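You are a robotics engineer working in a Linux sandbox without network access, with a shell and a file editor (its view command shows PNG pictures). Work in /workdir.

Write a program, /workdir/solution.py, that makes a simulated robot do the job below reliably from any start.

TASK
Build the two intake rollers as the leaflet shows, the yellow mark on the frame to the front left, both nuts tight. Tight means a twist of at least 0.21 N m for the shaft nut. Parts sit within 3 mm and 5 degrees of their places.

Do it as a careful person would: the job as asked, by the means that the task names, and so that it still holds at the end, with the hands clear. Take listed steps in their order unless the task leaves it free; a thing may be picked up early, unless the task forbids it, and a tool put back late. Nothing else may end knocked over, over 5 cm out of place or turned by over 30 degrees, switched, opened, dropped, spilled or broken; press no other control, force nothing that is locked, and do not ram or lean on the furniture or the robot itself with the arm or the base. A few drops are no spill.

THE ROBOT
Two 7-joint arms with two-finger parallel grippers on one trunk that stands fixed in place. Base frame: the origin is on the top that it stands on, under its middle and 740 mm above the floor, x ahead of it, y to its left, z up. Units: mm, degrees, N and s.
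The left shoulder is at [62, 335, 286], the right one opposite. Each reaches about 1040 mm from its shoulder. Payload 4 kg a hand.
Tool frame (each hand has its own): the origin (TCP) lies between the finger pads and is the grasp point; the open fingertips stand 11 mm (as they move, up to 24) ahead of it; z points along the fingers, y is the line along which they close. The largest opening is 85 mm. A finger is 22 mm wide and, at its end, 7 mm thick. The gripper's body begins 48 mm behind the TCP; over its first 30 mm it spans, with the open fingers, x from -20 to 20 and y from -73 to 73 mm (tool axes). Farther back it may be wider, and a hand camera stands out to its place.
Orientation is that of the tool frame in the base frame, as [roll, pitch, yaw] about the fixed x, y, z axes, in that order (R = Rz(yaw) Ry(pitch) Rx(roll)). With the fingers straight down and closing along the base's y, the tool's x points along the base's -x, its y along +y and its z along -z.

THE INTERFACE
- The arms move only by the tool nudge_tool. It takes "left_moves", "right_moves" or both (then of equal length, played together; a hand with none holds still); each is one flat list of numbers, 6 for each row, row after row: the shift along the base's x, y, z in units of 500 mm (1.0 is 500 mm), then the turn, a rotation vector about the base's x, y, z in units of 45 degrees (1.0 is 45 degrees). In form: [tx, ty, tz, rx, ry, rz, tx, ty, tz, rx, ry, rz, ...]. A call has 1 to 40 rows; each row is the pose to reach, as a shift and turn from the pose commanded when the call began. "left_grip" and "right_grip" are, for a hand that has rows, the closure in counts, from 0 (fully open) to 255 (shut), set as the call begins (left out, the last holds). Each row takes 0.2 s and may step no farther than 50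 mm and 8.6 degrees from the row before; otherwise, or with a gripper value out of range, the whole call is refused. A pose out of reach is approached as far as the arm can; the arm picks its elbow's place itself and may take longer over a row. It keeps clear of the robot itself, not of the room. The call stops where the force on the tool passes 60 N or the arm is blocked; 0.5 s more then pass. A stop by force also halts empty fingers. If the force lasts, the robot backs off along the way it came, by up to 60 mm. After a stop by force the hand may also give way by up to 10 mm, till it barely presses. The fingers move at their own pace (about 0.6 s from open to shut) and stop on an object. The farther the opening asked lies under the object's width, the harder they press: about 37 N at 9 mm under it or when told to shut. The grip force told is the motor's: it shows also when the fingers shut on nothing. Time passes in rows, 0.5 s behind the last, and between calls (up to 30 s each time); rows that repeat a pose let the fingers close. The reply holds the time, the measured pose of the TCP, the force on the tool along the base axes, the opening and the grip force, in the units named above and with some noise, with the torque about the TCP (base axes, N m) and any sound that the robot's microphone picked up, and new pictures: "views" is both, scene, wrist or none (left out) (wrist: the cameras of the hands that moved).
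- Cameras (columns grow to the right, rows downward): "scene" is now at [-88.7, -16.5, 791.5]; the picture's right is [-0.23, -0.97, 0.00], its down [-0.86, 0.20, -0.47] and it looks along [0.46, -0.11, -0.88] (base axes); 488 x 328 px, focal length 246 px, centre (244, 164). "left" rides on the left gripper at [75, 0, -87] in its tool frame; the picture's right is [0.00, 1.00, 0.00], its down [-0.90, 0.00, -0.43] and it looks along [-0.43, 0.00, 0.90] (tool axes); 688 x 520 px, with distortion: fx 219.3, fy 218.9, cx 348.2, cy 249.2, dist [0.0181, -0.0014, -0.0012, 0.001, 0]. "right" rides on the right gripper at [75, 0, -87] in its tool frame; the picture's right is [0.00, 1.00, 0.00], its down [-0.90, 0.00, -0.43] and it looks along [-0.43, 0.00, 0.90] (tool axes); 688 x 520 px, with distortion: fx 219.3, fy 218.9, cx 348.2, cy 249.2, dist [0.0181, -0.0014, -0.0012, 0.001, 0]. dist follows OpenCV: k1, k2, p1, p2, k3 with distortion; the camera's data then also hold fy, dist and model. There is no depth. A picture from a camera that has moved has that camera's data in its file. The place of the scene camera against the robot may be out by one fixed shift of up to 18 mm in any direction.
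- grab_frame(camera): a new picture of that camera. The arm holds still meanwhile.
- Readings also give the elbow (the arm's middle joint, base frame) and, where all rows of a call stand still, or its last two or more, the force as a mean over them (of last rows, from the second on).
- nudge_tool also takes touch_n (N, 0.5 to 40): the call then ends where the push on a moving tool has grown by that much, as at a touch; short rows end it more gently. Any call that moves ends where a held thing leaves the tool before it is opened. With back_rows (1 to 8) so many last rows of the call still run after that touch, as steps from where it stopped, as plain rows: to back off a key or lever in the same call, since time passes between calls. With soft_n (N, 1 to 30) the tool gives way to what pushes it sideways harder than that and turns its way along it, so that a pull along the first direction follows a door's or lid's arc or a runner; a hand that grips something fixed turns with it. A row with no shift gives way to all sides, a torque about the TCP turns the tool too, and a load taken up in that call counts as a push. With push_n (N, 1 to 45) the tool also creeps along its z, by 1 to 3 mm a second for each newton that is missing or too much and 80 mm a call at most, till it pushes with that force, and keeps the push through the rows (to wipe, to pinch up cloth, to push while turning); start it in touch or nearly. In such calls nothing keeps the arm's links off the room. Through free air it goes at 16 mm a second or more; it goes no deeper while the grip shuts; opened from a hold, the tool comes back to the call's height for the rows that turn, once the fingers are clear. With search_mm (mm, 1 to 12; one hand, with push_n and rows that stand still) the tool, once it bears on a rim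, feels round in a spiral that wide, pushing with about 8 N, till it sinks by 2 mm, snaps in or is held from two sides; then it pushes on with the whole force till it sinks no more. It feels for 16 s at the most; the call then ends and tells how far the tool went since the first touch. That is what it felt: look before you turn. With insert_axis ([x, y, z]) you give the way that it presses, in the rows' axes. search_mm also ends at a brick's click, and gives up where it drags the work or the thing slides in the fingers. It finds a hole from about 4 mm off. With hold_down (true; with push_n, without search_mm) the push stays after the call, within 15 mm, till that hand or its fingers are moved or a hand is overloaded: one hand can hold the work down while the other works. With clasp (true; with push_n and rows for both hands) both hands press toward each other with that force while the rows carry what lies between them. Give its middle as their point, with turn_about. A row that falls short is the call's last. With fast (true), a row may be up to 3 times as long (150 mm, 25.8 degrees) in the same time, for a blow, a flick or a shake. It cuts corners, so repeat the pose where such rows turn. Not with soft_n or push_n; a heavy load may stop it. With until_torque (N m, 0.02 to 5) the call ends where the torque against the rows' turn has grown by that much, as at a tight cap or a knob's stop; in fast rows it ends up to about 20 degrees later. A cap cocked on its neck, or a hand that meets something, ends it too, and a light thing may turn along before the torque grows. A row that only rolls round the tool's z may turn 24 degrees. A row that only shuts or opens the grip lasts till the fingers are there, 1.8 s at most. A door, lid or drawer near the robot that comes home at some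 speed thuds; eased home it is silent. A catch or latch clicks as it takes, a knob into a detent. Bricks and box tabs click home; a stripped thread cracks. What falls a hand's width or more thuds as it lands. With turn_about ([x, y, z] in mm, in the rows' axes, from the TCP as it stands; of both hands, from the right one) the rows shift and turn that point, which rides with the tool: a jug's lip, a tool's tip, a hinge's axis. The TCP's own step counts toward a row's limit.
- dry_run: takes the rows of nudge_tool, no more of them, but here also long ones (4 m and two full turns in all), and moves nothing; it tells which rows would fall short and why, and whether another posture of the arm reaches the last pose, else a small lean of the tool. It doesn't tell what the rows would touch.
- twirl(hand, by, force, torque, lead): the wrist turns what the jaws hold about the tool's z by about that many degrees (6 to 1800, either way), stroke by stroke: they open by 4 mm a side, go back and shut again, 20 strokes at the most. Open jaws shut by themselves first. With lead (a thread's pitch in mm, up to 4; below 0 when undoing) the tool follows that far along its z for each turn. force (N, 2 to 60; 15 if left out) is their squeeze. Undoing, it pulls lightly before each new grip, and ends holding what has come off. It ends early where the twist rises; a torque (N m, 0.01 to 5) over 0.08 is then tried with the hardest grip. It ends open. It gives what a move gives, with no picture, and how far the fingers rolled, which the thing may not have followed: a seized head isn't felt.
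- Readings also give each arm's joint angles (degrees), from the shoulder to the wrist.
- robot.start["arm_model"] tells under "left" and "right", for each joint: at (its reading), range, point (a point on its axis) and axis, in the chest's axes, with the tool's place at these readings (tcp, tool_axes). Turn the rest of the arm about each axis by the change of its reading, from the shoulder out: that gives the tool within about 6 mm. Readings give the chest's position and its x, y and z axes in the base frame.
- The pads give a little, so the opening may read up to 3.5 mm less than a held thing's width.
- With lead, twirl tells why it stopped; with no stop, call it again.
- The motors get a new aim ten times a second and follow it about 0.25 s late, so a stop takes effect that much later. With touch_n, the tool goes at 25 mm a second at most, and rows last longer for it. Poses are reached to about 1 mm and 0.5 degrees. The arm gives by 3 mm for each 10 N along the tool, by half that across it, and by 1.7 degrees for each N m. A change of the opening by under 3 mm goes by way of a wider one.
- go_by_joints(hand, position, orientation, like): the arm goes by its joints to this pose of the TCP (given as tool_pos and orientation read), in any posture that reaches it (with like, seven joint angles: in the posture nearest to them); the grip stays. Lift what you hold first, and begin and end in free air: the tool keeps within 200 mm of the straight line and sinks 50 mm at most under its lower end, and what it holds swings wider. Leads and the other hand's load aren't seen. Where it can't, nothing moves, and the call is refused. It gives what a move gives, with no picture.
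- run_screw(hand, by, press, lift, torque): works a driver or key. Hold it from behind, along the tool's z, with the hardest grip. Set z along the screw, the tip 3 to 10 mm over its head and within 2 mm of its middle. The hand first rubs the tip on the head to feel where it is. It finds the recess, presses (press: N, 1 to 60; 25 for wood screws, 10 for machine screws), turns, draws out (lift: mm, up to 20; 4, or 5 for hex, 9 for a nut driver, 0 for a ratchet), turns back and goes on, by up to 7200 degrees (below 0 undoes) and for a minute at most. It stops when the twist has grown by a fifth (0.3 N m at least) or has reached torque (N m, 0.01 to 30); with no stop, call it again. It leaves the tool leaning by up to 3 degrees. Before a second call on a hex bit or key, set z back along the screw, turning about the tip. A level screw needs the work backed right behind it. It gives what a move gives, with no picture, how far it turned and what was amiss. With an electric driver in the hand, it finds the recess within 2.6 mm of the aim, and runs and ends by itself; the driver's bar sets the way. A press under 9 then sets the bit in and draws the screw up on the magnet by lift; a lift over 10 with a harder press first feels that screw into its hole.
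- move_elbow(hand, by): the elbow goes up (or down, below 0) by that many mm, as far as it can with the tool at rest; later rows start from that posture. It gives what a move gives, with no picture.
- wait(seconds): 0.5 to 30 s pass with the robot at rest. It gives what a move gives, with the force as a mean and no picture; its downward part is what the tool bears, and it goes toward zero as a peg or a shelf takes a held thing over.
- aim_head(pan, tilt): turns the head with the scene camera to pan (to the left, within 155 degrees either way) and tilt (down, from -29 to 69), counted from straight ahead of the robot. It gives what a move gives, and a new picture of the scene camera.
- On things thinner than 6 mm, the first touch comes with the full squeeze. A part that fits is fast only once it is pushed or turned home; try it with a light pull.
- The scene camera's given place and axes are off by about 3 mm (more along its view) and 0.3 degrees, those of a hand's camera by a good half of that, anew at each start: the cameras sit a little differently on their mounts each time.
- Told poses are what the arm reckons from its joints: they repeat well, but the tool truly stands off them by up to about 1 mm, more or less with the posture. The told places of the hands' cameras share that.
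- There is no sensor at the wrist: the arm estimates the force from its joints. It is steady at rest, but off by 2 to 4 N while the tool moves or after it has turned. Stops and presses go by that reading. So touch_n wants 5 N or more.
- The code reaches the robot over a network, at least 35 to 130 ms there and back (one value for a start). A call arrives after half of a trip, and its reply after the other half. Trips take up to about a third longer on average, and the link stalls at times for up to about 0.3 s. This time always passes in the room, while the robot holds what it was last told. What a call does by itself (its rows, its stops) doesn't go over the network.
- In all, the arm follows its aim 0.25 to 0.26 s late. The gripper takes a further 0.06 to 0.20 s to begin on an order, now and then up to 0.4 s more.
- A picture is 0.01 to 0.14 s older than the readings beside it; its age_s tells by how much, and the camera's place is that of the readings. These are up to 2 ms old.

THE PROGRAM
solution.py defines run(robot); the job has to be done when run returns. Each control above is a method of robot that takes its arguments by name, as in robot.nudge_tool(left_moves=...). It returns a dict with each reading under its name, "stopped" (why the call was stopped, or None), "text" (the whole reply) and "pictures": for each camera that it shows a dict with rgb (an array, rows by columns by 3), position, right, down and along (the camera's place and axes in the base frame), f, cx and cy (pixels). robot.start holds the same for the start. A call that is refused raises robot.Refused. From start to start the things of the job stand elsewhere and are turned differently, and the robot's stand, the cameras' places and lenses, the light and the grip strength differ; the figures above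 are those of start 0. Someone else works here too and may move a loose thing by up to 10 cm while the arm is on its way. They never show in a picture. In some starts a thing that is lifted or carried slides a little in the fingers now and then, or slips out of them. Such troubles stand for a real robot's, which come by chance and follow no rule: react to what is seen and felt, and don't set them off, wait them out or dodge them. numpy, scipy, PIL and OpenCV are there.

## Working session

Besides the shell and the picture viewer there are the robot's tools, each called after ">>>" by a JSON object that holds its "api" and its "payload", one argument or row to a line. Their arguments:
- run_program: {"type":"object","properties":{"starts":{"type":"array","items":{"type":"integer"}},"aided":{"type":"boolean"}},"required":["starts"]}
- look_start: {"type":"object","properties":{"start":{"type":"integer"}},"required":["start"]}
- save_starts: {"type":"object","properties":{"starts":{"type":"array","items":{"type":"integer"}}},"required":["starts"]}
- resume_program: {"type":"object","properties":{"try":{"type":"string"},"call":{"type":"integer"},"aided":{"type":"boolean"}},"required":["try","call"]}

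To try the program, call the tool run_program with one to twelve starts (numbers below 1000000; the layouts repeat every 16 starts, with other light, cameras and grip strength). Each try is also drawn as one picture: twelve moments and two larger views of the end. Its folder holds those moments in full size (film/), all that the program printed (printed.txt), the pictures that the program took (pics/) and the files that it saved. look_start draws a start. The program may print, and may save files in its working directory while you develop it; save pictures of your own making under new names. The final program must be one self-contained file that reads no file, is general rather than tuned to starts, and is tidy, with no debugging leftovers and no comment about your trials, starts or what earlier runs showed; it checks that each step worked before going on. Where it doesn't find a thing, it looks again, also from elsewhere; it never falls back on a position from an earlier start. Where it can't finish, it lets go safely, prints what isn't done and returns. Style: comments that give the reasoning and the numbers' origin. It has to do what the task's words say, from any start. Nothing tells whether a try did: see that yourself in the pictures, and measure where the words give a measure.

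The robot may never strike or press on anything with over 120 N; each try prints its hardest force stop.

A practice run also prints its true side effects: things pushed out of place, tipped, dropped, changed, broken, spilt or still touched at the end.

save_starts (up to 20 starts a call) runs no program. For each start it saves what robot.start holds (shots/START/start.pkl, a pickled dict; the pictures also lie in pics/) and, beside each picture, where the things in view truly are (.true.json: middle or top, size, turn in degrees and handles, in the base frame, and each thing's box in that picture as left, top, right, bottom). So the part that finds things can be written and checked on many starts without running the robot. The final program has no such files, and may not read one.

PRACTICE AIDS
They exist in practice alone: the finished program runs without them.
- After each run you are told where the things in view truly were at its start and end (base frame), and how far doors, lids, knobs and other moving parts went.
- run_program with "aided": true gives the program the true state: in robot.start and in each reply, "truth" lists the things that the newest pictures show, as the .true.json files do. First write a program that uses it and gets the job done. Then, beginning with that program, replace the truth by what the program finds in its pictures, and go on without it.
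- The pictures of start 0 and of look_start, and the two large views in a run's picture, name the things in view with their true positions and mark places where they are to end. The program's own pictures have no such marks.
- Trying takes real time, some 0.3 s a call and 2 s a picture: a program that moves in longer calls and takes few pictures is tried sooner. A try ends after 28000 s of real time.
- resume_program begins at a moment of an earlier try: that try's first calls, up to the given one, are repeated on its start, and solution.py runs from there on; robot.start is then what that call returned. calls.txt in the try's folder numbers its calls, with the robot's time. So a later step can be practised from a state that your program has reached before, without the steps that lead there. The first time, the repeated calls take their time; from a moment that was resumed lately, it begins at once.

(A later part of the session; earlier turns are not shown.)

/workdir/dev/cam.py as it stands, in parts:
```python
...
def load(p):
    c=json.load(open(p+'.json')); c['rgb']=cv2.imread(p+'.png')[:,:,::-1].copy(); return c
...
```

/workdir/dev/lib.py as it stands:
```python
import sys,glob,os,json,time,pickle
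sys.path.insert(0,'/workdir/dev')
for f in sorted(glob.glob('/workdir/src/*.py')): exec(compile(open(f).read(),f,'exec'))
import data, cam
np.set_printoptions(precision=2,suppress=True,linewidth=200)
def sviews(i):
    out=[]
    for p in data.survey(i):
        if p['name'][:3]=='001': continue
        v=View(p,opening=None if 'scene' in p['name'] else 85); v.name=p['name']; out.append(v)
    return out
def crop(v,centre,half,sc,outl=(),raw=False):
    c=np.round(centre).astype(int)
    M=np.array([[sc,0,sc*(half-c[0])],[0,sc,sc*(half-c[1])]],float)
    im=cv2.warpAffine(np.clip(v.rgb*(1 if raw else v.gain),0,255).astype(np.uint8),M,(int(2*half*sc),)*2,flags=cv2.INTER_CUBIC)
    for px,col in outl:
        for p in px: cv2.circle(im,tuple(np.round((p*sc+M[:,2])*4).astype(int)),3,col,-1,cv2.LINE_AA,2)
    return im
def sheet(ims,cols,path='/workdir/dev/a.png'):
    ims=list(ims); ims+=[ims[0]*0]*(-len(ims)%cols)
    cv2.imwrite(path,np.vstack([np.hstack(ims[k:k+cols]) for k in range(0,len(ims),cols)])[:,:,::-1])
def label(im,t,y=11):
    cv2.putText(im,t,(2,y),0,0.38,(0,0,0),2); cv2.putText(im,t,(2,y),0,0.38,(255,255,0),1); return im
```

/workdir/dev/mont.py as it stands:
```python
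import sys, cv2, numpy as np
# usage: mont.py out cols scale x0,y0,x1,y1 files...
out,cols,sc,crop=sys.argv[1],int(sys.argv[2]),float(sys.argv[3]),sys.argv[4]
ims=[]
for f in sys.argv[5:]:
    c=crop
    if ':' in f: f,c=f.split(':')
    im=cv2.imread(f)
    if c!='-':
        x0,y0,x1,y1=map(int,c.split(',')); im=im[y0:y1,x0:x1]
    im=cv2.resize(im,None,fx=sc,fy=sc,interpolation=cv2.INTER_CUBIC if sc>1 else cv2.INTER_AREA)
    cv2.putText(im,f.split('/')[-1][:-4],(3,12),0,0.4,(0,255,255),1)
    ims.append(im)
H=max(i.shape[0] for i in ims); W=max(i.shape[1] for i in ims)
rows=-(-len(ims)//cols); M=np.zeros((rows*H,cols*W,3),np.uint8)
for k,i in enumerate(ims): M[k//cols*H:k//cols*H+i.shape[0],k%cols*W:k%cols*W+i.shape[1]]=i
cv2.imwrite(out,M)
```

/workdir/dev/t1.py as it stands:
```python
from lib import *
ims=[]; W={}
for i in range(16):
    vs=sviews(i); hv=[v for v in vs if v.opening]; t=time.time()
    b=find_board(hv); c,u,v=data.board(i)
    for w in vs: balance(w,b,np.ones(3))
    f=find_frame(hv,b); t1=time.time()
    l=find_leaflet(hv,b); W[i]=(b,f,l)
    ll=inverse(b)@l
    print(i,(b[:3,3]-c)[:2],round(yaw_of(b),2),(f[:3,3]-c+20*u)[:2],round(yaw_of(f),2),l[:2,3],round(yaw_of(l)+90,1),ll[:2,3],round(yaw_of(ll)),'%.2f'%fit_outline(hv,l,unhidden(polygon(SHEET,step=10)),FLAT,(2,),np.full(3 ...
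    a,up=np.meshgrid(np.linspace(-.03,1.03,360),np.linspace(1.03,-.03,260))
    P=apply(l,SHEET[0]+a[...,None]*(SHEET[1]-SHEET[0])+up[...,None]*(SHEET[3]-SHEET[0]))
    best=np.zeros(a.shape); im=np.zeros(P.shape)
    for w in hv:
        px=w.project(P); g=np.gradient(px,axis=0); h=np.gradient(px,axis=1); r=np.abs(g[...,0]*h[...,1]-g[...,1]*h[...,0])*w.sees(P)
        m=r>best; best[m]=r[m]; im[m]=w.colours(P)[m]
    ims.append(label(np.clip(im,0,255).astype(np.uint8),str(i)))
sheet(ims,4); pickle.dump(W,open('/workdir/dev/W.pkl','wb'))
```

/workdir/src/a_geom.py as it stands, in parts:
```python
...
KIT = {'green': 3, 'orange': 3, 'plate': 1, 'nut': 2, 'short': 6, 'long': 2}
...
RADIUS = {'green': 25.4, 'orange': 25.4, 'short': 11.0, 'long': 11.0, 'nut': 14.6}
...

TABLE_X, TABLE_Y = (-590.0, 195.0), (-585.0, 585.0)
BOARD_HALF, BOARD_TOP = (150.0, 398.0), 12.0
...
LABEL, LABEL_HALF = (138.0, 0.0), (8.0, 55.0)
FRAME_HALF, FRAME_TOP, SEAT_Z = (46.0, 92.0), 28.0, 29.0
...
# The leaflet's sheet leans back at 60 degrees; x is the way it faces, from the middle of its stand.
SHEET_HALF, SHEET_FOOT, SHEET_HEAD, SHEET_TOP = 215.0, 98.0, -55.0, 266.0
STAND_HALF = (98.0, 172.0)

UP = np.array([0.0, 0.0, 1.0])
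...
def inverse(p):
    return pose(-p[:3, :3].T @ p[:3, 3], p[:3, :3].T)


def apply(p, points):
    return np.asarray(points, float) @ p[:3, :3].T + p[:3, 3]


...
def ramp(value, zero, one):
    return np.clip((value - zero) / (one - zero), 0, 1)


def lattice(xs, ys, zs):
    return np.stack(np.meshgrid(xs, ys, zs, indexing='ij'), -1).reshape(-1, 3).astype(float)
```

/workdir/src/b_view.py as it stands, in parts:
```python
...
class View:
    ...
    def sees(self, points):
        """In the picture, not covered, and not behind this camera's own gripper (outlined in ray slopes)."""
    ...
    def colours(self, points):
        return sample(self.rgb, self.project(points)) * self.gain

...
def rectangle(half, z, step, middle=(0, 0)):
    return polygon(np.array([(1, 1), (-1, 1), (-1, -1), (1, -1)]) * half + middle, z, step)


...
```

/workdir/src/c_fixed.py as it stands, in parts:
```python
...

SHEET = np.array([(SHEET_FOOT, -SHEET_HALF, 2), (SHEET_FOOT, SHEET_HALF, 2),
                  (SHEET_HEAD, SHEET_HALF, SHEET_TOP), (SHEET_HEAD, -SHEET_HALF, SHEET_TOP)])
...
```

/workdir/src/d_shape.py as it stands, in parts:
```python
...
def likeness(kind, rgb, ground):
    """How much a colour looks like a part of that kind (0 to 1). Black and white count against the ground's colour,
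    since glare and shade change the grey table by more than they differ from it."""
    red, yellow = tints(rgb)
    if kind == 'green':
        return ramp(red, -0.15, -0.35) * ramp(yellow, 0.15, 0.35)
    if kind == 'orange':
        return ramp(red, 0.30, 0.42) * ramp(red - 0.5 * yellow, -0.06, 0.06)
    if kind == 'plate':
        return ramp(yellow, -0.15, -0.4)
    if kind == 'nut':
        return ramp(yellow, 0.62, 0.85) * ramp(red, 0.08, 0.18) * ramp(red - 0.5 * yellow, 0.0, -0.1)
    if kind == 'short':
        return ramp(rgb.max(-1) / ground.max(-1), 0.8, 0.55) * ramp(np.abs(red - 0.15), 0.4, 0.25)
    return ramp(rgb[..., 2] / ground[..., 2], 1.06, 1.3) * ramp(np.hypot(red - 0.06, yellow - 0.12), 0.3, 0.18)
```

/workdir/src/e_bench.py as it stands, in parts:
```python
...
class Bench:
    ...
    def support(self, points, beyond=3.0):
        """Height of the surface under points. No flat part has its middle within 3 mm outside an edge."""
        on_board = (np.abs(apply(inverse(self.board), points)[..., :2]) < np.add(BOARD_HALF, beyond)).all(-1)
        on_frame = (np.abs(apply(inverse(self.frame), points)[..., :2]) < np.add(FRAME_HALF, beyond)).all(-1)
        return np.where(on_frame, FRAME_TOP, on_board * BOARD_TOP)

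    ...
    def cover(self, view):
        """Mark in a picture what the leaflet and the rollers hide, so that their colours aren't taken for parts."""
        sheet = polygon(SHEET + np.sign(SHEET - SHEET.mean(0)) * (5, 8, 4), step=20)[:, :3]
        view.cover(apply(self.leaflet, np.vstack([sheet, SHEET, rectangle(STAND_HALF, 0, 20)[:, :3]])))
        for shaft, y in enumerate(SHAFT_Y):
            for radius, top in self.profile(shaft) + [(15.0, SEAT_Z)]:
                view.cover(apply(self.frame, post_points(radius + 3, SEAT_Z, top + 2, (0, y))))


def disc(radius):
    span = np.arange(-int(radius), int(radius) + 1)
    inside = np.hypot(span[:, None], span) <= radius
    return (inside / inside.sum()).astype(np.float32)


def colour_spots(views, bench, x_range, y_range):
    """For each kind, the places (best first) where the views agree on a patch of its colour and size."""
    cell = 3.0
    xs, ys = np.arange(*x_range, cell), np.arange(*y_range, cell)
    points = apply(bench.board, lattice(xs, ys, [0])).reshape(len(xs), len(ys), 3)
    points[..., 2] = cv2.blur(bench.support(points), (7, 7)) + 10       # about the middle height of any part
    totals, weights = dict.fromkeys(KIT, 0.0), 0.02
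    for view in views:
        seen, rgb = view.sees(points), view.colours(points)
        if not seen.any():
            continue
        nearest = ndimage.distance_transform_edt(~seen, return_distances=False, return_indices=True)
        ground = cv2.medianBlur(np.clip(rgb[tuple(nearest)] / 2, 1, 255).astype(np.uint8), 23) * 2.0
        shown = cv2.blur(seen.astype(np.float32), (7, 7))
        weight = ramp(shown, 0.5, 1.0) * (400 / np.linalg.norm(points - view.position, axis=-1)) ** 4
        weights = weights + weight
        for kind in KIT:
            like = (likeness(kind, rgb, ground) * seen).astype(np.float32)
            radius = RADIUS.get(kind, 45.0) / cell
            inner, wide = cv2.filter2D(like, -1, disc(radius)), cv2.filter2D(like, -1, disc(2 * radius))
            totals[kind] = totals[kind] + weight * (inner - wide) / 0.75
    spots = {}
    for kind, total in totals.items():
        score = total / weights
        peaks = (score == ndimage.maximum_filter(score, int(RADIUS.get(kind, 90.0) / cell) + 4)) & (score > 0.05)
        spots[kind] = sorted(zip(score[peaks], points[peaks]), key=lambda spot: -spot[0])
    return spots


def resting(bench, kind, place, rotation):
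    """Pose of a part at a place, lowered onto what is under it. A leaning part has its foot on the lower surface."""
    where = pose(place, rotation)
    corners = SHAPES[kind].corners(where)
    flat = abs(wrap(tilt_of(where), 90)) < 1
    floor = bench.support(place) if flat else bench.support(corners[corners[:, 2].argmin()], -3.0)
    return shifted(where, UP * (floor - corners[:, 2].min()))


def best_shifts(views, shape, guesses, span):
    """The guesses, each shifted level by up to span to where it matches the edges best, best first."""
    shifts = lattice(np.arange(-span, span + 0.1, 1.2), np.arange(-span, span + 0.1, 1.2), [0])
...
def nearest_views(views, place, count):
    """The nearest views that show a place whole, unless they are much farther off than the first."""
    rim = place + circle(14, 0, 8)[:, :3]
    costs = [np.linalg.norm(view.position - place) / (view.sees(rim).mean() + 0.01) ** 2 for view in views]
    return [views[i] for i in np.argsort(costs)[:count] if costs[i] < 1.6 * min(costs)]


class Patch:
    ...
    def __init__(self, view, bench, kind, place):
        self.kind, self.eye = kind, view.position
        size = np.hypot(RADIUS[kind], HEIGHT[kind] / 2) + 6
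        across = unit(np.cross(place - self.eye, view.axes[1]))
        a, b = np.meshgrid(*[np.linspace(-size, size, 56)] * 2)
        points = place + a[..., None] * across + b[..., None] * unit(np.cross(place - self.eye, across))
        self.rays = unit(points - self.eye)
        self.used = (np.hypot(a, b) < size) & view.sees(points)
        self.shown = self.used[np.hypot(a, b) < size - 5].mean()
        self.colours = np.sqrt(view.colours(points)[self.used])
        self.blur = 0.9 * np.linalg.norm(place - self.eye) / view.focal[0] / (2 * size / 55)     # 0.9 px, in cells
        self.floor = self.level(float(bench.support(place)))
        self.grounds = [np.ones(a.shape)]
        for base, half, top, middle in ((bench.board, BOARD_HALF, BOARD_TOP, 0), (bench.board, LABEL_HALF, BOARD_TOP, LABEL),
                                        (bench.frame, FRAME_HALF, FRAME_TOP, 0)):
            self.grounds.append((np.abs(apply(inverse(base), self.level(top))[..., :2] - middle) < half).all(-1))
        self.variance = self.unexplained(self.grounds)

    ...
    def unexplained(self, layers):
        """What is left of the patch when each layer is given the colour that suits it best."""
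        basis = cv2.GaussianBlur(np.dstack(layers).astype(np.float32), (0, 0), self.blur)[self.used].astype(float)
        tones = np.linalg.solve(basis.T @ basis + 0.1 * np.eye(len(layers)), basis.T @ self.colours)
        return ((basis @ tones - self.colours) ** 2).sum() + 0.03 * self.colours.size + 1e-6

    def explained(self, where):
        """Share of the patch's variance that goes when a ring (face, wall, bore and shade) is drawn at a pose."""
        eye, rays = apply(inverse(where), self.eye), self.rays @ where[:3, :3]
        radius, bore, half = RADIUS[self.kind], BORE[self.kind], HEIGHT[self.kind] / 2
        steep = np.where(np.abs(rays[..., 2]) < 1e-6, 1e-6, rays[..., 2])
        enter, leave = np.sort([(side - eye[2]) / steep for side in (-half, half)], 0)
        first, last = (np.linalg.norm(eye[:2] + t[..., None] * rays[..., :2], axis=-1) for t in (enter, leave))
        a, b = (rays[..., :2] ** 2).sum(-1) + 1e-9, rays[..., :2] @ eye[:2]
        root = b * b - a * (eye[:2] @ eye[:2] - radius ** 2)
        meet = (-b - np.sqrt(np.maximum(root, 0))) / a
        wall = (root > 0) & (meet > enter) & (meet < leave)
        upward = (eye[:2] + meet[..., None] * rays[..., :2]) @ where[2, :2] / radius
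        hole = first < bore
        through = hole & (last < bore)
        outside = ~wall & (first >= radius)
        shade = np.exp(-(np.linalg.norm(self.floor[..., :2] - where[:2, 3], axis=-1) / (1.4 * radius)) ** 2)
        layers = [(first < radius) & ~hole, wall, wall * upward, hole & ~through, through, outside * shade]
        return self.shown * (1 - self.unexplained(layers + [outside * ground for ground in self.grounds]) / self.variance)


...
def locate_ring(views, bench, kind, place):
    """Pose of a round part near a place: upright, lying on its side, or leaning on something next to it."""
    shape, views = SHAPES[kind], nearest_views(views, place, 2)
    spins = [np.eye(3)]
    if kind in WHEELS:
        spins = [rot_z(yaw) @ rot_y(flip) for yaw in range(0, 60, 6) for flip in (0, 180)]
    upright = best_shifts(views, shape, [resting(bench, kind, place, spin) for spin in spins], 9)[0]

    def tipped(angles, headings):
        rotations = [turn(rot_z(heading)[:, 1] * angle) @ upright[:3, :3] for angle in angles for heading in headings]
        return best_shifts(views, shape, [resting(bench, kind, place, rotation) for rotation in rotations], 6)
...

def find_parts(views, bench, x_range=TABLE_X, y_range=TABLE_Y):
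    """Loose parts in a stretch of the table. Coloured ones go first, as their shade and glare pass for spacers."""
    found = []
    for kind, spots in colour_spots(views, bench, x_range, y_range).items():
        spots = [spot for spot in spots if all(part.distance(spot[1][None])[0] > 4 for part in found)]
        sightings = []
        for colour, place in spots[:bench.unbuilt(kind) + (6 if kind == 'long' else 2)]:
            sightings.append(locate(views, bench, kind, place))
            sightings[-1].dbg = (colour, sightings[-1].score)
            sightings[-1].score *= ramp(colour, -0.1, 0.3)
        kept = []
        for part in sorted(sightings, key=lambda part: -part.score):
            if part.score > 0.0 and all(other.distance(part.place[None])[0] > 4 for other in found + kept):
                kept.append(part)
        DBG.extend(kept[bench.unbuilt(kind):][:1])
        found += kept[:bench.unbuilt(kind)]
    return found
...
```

View /workdir/dev/a.png

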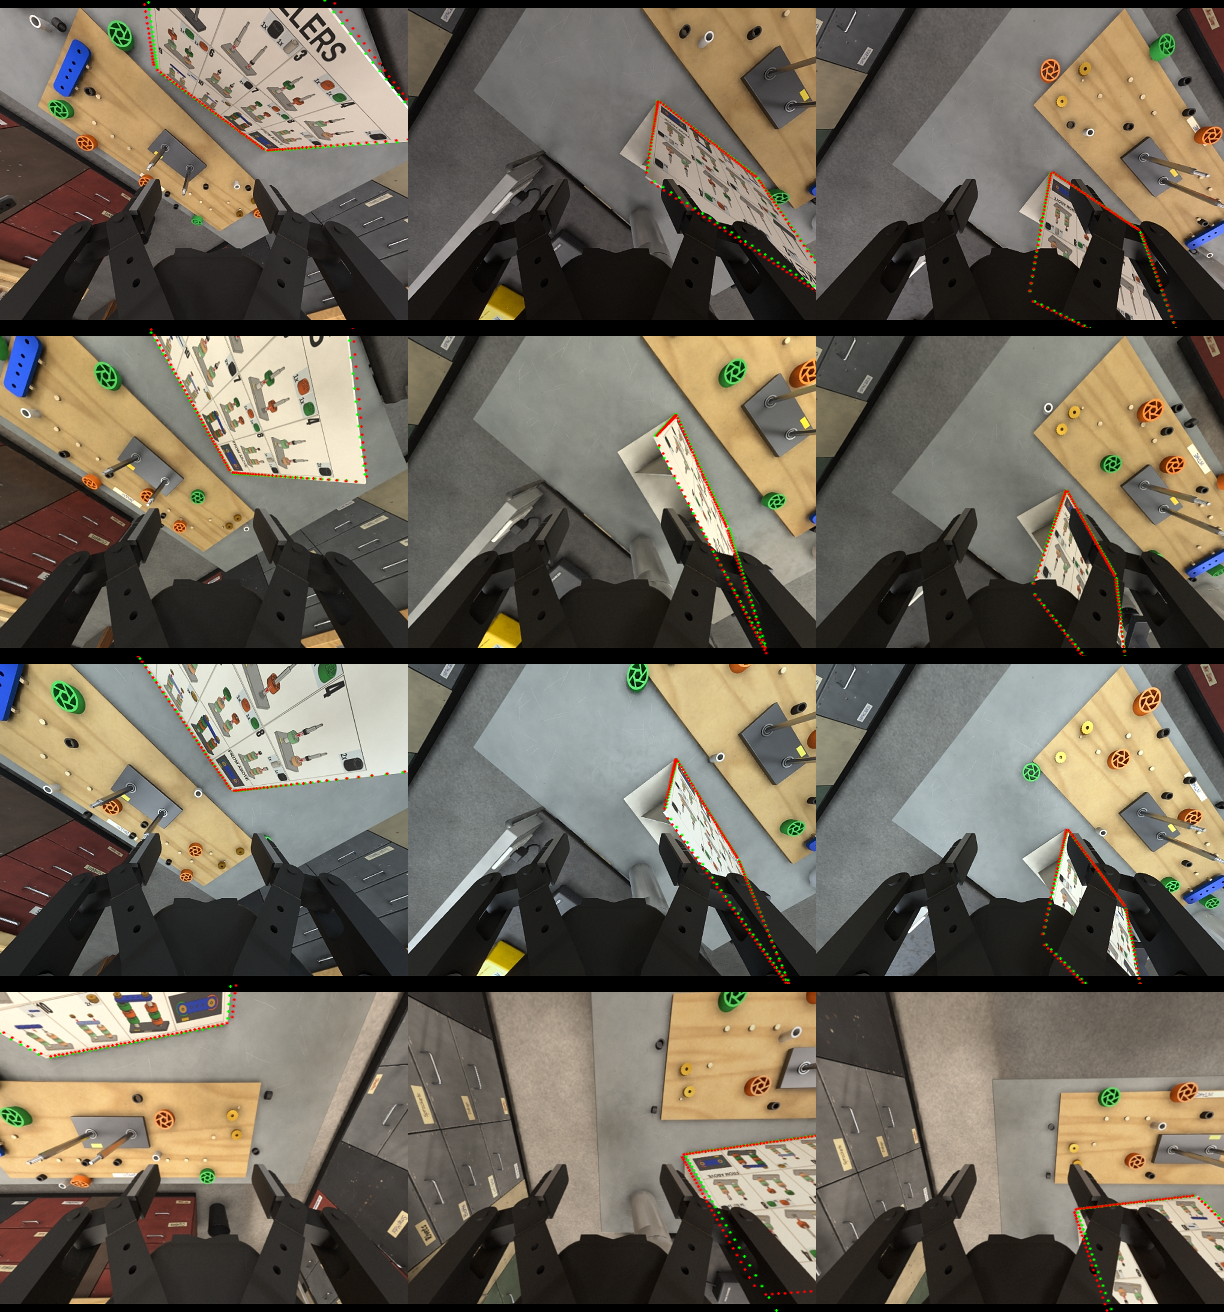

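```bash
cd /workdir; python3 - <<'E'
s=open('src/a_geom.py').read()
s=s.replace("215.0, 98.0, -55.0, 266.0","210.0, 99.0, -52.0, 266.0").replace("STAND_HALF = (98.0, 172.0)","STAND_HALF = (100.0, 210.0)")
open('src/a_geom.py','w').write(s)
s=open('src/c_fixed.py').read()
s=s.replace("-SHEET_HALF, 2), (SHEET_FOOT, SHEET_HALF, 2)","-SHEET_HALF, 5.5), (SHEET_FOOT, SHEET_HALF, 5.5)")
open('src/c_fixed.py','w').write(s)
s=open('src/d_shape.py').read()
s=s.replace("ramp(rgb[..., 2] / ground[..., 2], 1.06, 1.3)","ramp(rgb[..., 2] / ground[..., 2], 1.12, 1.4)")
open('src/d_shape.py','w').write(s)
s=open('src/e_bench.py').read()
s=s.replace("rectangle(STAND_HALF, 0, 20)[:, :3]","rectangle(np.add(STAND_HALF, 8), 3, 6)[:, :3]")
a=s.index('def colour_spots'); b=s.index('def resting')
s=s[:a]+'''def colour_spots(views, bench, x_range, y_range):
    """For each kind, the places (best first) where the views agree on a patch of its colour and size."""
    cell = 3.0
    xs, ys = np.arange(*x_range, cell), np.arange(*y_range, cell)
    points = apply(bench.board, lattice(xs, ys, [0])).reshape(len(xs), len(ys), 3)
    points[..., 2] = cv2.blur(bench.support(points), (5, 5))
    spots = {}
    for kind in KIT:
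        # Of a white spacer only the top stands out; the others show their colour all over.
        level = points + UP * (22 if kind == 'long' else 10)
        radius = RADIUS.get(kind, 45.0) / cell
        total, weights = np.zeros(points.shape[:2]), 0.02
        for view in views:
            seen, rgb = view.sees(level), view.colours(level)
            if not seen.any():
                continue
            like = (likeness(kind, rgb, ground_colour(kind, rgb, seen)) * seen).astype(np.float32)
            if kind == 'long':
                behind = view.position + (level - view.position) * (BOARD_TOP - view.position[2]) / (level - view.position)[..., 2:]
                like *= (np.abs(apply(inverse(bench.board), behind)[..., :2] - LABEL) > np.add(LABEL_HALF, 2)).any(-1)
            weight = ramp(cv2.blur(seen.astype(np.float32), (7, 7)), 0.5, 1.0)
            weight = weight * (400 / np.linalg.norm(level - view.position, axis=-1)) ** 4
            total += weight * (cv2.filter2D(like, -1, disc(radius)) - cv2.filter2D(like, -1, disc(2 * radius))) / 0.75
            weights = weights + weight
        score = total / weights
        peaks = (score == ndimage.maximum_filter(score, int(RADIUS.get(kind, 90.0) / cell) + 4)) & (score > 0.06)
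        spots[kind] = sorted(zip(score[peaks], points[peaks] + 10 * UP), key=lambda spot: -spot[0])
    return spots


def ground_colour(kind, rgb, seen):
    """A map in 3 mm cells with the spacers rubbed out: by a median for dark ones, by an opening for light ones."""
    if kind not in ('short', 'long'):
        return None
    nearest = ndimage.distance_transform_edt(~seen, return_distances=False, return_indices=True)
    halved = np.clip(rgb[tuple(nearest)] / 2, 1, 255).astype(np.uint8)
    if kind == 'short':
        return cv2.medianBlur(halved, 23) * 2.0
    return cv2.morphologyEx(cv2.medianBlur(halved, 13), cv2.MORPH_OPEN, np.ones((9, 9))) * 2.0


'''+s[b:]
s=s.replace("nearest_views(views, place, 2)","nearest_views(views, place, NV)").replace("DBG=[]","DBG=[]; NV=1")
open('src/e_bench.py','w').write(s)
E
cd dev; python3 t1.py | cut -d']' -f3- | head -16;  python3 t5.py "range(16)"
```

```text
 -45.09 [241.34 169.71] 45.6 [-314.3     1.72] 1 0.53 0.5 1.5
 0.02 [217.79  10.31] 85.3 [-299.12  -78.19] -5 0.73 0.5 1.5
 -0.38 [184.1    5.44] 92.8 [-327.61  -85.73] 3 0.66 0.5 1.3
 0.15 [201.64  -4.31] 100.6 [-312.91  -94.97] 11 0.80 0.5 1.4
 -44.87 [266.42 188.67] 55.3 [-309.45  -16.99] 10 0.54 0.5 1.5
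 -44.98 [263.95 208.03] 51.4 [-324.13   -7.49] 6 0.60 0.5 1.5
 -46.36 [263.96 181.16] 41.9 [-307.32  -24.51] -3 0.45 0.5 1.5
 0.11 [188.18  39.78] 91.0 [-325.77  -48.57] 1 0.63 0.5 1.6
 0.18 [192.55 -39.74] 98.3 [-321.14   70.39] 8 0.66 0.5 1.6
 -45.09 [225.15 179.14] 34.4 [-331.43  -56.05] -11 0.73 0.6 1.5
 -45.01 [314.31 233.8 ] 46.9 [-307.34   48.15] 2 0.70 0.6 1.5
 -44.59 [272.69 230.2 ] 32.2 [-335.2    16.27] -13 0.70 0.6 1.5
 -45.13 [233.1  203.58] 36.7 [-340.65  -31.3 ] -8 0.44 0.5 1.5
 0.15 [183.99  38.09] 98.1 [-330.07  -52.18] 8 0.70 0.5 1.5
 -0.03 [184.89 -24.21] 98.8 [-328.31   86.74] 9 0.70 0.5 1.5
 0.05 [200.68  34.3 ] 93.4 [-315.03  -54.59] 3 0.56 0.5 1.6
0 5.3s min score 0.81 next [('nut', 0.35), ('short', 0.6), ('long', 0.38)]  med err 1.7
1 5.0s min score 0.75 next [('short', 0.76), ('long', 0.41)] 
   OFF short [349. 257.   6.] [4.58 0.6  4.75] 0 30 [0.7  0.76]
   OFF orange [603. 320.  21.] [1.09 0.34 5.29] 0 11 [0.84 0.87] med err 1.9
2 5.1s min score 0.37 next [('nut', 0.65), ('short', 0.56), ('long', 0.28)] 
   OFF short [ 560. -322.   11.] [-2.16  1.49 -0.33] 90 28 [0.76 0.78]
   MISS short [679. 228.   6.] 0
   OFF short [ 674. -110.   12.] [-0.94 -2.05  0.65] 41 56 [0.77 0.92]
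   MISS long [323. 438.  13.] 0 med err 1.8
   FALSE short [323.21 437.72   6.35] [0.24 0.94]
   FALSE long [690.92 242.49  12.7 ] [0.28 0.39]
3 4.9s min score 0.36 next [('short', 0.75), ('long', 0.34)] 
   OFF long [679. -60.  13.] [-4.05  2.4   2.51] 0 18 [0.4  0.79]
   MISS short [351. 445.   6.] 0
   MISS long [632. 219.  24.] 0 med err 1.5
   FALSE short [629.7  222.67  18.35] [0.28 0.91]
   FALSE long [209.4  669.86  11.  ] [0.24 0.42]
4 5.0s min score 0.54 next [('nut', 0.44), ('short', 0.23), ('long', 0.44)] 
   OFF short [731. -39.   6.] [ 3.73 -1.82  4.96] 180 90 [0.54 0.66] med err 1.5
5 5.1s min score 0.48 next [('short', 0.72), ('long', 0.37)] 
   MISS long [ 418. -139.   24.] 0
   MISS short [ 412. -334.    6.] 0 med err 1.9
   FALSE short [ 415.9  -138.45   18.35] [0.21 0.97]
   FALSE long [507.1   82.35  38.96] [0.17 0.69]
6 5.1s min score 0.69 next [('short', 0.86), ('long', 0.36)]  med err 1.3
7 4.7s min score 0.61 next [('short', 0.87), ('long', 0.23)] 
   MISS short [534. 510.   6.] 0
   MISS long [576. 391.  24.] 0 med err 1.3
   FALSE short [572.44 391.3   18.35] [0.27 0.95]
   FALSE long [204.23 675.43  12.7 ] [0.31 0.61]
8 4.8s min score 0.69 next [('short', 0.65), ('long', 0.45)] 
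   OFF short [676. -26.   6.] [-3.66  0.9   4.82] 0 29 [0.73 0.75]
   OFF orange [660.  50.  21.] [-2.89 -2.69 -5.53] 0 14 [0.77 0.69] med err 2.4
9 5.0s min score 0.43 next [('short', 0.69), ('long', 0.33)] 
   MISS short [ 455. -300.   11.] 90
   MISS long [658. 134.  24.] 0 med err 1.2
   FALSE short [657.81 134.58  18.35] [0.23 0.96]
   FALSE long [448.27 -86.42  38.96] [0.26 0.49]
10 4.8s min score 0.46 next [('short', 0.73), ('long', 0.41)] 
   MISS long [ 371. -323.   24.] 0
   MISS short [589. 306.   6.] 0 med err 1.3
   FALSE short [ 369.42 -328.39   18.35] [0.26 0.93]
   FALSE long [508.45  79.42  38.96] [0.14 0.76]
11 5.0s min score 0.63 next [('nut', 0.74), ('short', 0.48), ('long', 0.42)] 
   OFF short [733. -16.   6.] [-3.33  1.81  6.09] 0 44 [0.76 0.68] med err 1.4
12 4.9s min score 0.67 next [('short', 0.63), ('long', 0.5)]  med err 0.9
13 5.1s min score 0.72 next [('nut', 0.48), ('short', 0.66), ('long', 0.64)] 
   OFF short [355. 433.  12.] [-0.04 -1.4  -5.65] 41 0 [0.79 0.93] med err 1.5
   FALSE short [685.71 120.72   6.35] [0.64 0.83]
14 5.4s min score 0.75 next [('short', 0.4), ('long', 0.46)]  med err 1.8
15 5.0s min score 0.74 next [('short', 0.44), ('long', 0.33)] 
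   OFF orange [671. 147.  19.] [ 3.94  0.54 -9.48] 24 0 [0.83 0.83]
   OFF short [440. 499.  12.] [ 1.71  0.08 -5.65] 42 0 [0.84 0.94] med err 1.3
```

View /workdir/dev/a.png

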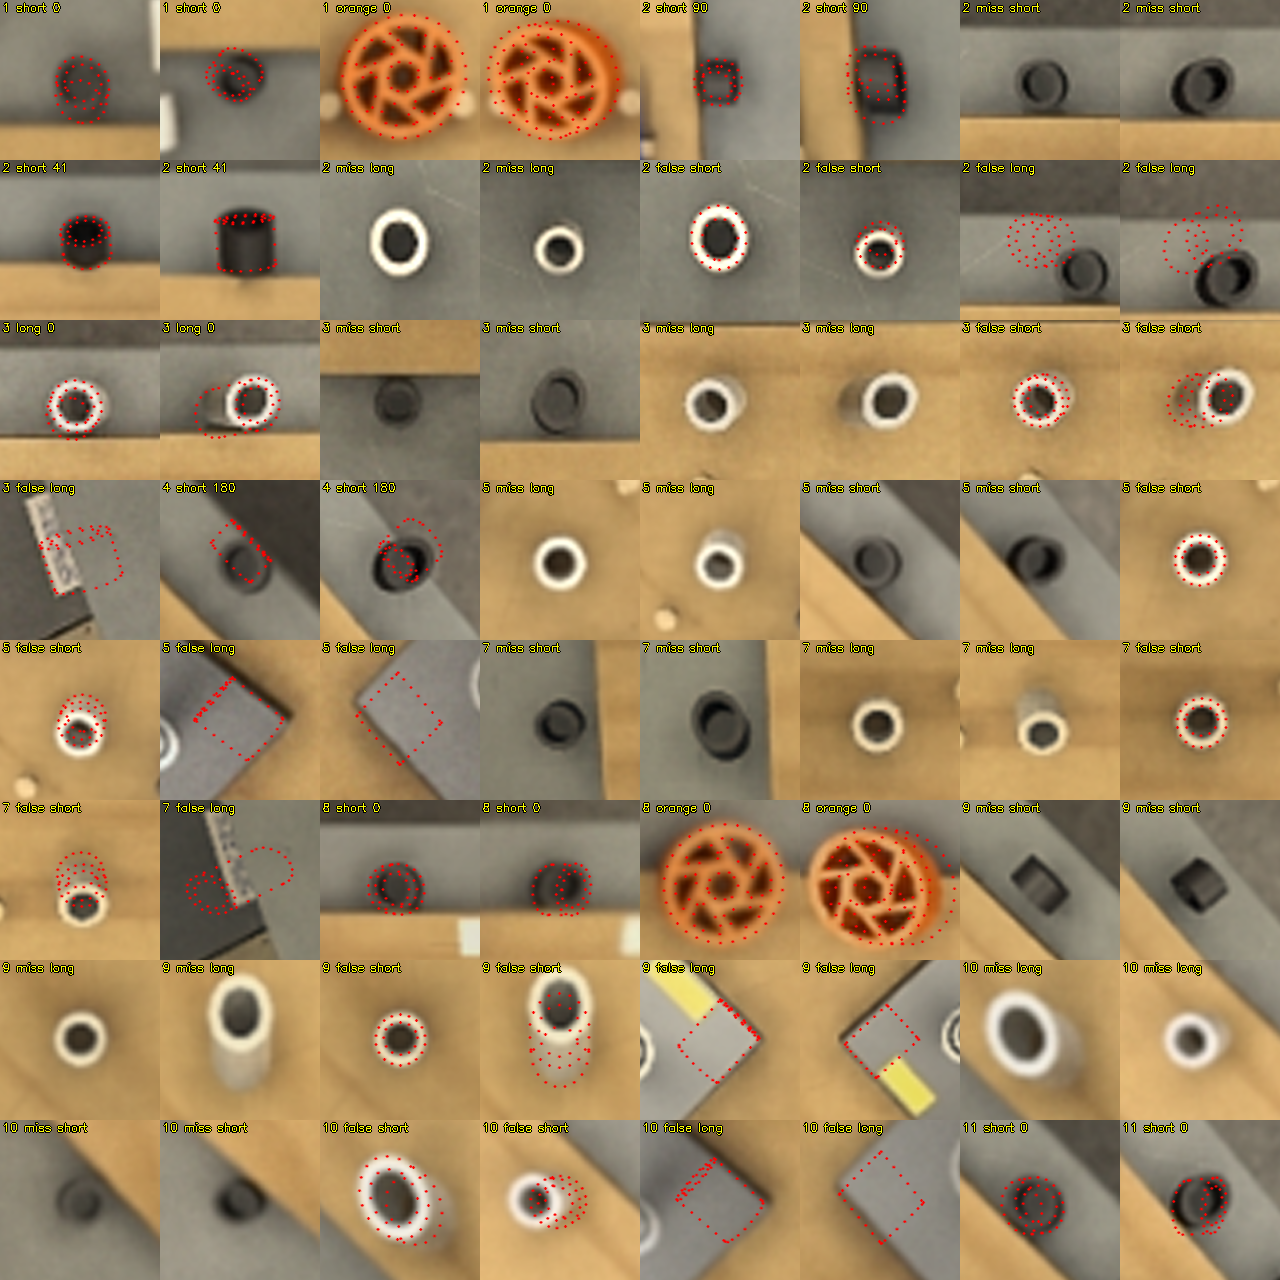

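```bash
cd /workdir; python3 - <<'E'
s=open('src/a_geom.py').read()
s=s.replace("TABLE_X, TABLE_Y = (-590.0, 195.0), (-585.0, 585.0)","TABLE, TABLE_HALF = (-210.0, 0.0), (400.0, 600.0)")
open('src/a_geom.py','w').write(s)
s=open('src/e_bench.py').read()
s=s.replace("""        for base, half, top, middle in ((bench.board, BOARD_HALF, BOARD_TOP, 0), (bench.board, LABEL_HALF, BOARD_TOP, LABEL),
                                        (bench.frame, FRAME_HALF, FRAME_TOP, 0)):
""","""        for base, half, top, middle in ((bench.board, TABLE_HALF, 0, TABLE), (bench.board, BOARD_HALF, BOARD_TOP, 0),
                                        (bench.board, LABEL_HALF, BOARD_TOP, LABEL), (bench.frame, FRAME_HALF, FRAME_TOP, 0)):
""")
s=s.replace("""        return self.shown * (1 - self.unexplained(layers + [outside * ground for ground in self.grounds]) / self.variance)
""","""        share = 1 - self.unexplained(layers + [outside * ground for ground in self.grounds]) / self.variance
        # The dark bore of a white spacer would fit as a black one, were it not for its light face.
        lit = (layers[0] * abs(where[2, 2]) + np.maximum(layers[2], 0))[self.used] ** 4 + 1e-9
        red, _, blue = (np.average(self.colours, 0, lit) / np.average(self.colours, 0, outside[self.used] + 1e-9)) ** 2
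        return self.shown * share * {'short': ramp(red, 1.25, 1.0), 'long': ramp(blue, 0.9, 1.15)}.get(self.kind, 1.0)
""")
s=s.replace("def find_parts(views, bench, x_range=TABLE_X, y_range=TABLE_Y):","def find_parts(views, bench, middle=TABLE, half=TABLE_HALF):")
s=s.replace("colour_spots(views, bench, x_range, y_range)","colour_spots(views, bench, middle, half)")
s=s.replace("""    xs, ys = np.arange(*x_range, cell), np.arange(*y_range, cell)
""","""    xs, ys = (np.arange(m - h - 30, m + h + 30, cell) for m, h in zip(middle, half))
    flat = lattice(xs, ys, [0])[:, :2]
    wanted = ((np.abs(flat - middle) < half) & (np.abs(flat - TABLE) < TABLE_HALF)).all(1).reshape(len(xs), -1)
""")
s=s.replace("& (score > 0.06)","& (score > 0.06) & wanted")
s=s.replace("ramp(colour, -0.1, 0.3)","ramp(colour, 0.0, 0.5 if kind == 'short' else 0.3)")
open('src/e_bench.py','w').write(s)
E
cd dev; python3 t5.py "range(16)" | grep -v OFF; python3 - <<'E'
import pickle,numpy as np
for i in (0,5,10):
    s=pickle.load(open(f'/workdir/shots/{i}/start.pkl','rb'))
    print(s['chest position'],s['chest axes'])
    if i==0: print(s['arm_model']['left'], list(s.keys()))
E
ls /workdir/runs/009_start1/film
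```

```text
0 5.3s min score 0.81 next [('short', 0.29), ('long', 0.19)]  med err 1.8
1 5.1s min score 0.72 next [('short', 0.35), ('long', 0.25)] 
2 5.1s min score 0.54 next [('nut', 0.66), ('short', 0.39), ('long', 0.22)] 
3 5.3s min score 0.74 next [('short', 0.34), ('long', 0.54)] 
4 5.6s min score 0.59 next [('nut', 0.39), ('short', 0.13), ('long', 0.26)]  med err 1.6
5 5.3s min score 0.47 next [('short', 0.26), ('long', 0.39)] 
6 5.4s min score 0.67 next [('short', 0.34), ('long', 0.35)]  med err 1.3
7 5.2s min score 0.73 next [('short', 0.29), ('long', 0.2)]  med err 1.5
8 5.2s min score 0.69 next [('short', 0.34), ('long', 0.19)] 
9 5.3s min score 0.56 next [('short', 0.29), ('long', 0.44)]  med err 1.3
10 5.1s min score 0.71 next [('short', 0.21), ('long', 0.43)] 
11 5.2s min score 0.66 next [('nut', 0.74), ('short', 0.32), ('long', 0.29)] 
12 5.1s min score 0.67 next [('short', 0.21), ('long', 0.47)]  med err 0.9
13 5.2s min score 0.72 next [('nut', 0.4), ('short', 0.45), ('long', 0.5)] 
   FALSE short [685.69 120.64   6.35] [0.64 0.83]
14 5.6s min score 0.74 next [('short', 0.24), ('long', 0.18)]  med err 1.7
15 5.1s min score 0.74 next [('short', 0.45), ('long', 0.49)] 
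[-0.0, 0.1, 285.9] [[1.0, -0.0002, 0.0], [0.0002, 1.0, 0.0], [0.0, 0.0, 1.0]]
{'at': [21.07, 22.96, -17.76, 76.16, 6.85, 81.95, 141.68], 'range': [[-175.0, 175.0], [-126.0, 126.0], [-175.0, 175.0], [2.0, 145.0], [-175.0, 175.0], [-117.0, 117.0], [-175.0, 175.0]], 'point': [[60.0, 330.0, -128.3], [61.9, 335.0, 0.0], [140.8, 311.5, 193.8], [213.5, 276.9, 388.2], [371.2, 143.5, 359.7], [453.2, 78.1, 344.9], [453.0, 77.9, 177.4]], 'axis': [[0.0, 0.0, -1.0], [0.3595, 0.9331, 0.0], [0.364, -0.1402, 0.9208], [0.6045, 0.7877, -0.119], [0.7751, -0.6161, -0.1404], [0.6221, 0.7829, -0.0008], [-0.0008, -0.0004, -1.0]], 'slides': [False, False, False, False, False, False, False], 'tcp': [452.9, 77.8, 35.4], 'tool_axes': [[-1.0, 0.0026, 0.0008], [0.0026, 1.0, -0.0004], [-0.0008, -0.0004, -1.0]]} ['stopped', 'text', 'clock', 'left_tool_pos', 'left_orientation', 'left_wrist_force', 'left_torque', 'left_opening', 'left_grip_force', 'left_joint angles', 'left_elbow', 'right_tool_pos', 'right_orientation', 'right_wrist_force', 'right_torque', 'right_opening', 'right_grip_force', 'right_joint angles', 'right_elbow', 'chest position', 'chest axes', 'head pan, tilt', 'pictures', 'arm_model']
[0.2, -0.2, 286.0] [[1.0, -0.0002, 0.0], [0.0002, 1.0, 0.0], [0.0, 0.0, 1.0]]
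[0.0, 0.1, 286.0] [[1.0, -0.0002, 0.0], [0.0002, 1.0, 0.0], [0.0, 0.0, 1.0]]
00_128s.png
01_137s.png
02_147s.png
03_157s.png
04_166s.png
05_176s.png
06_197s.png
07_208s.png
08_235s.png
09_294s.png
10_355s.png
11_356s.png
```

```bash
cd /workdir; python3 -c "
import cv2;print(cv2.imread('runs/009_start1/film/03_157s.png').shape)"; python3 dev/mont.py dev/a.png 3 1 - runs/009_start1/film/{01*,03*,08*} runs/007_start1/film/{02*,06*,09*}; python3 dev/mont.py dev/b.png 2 1 - runs/007_start1/pics/{119,121,123,125}_right.png
```

```text
(400, 640, 3)
```

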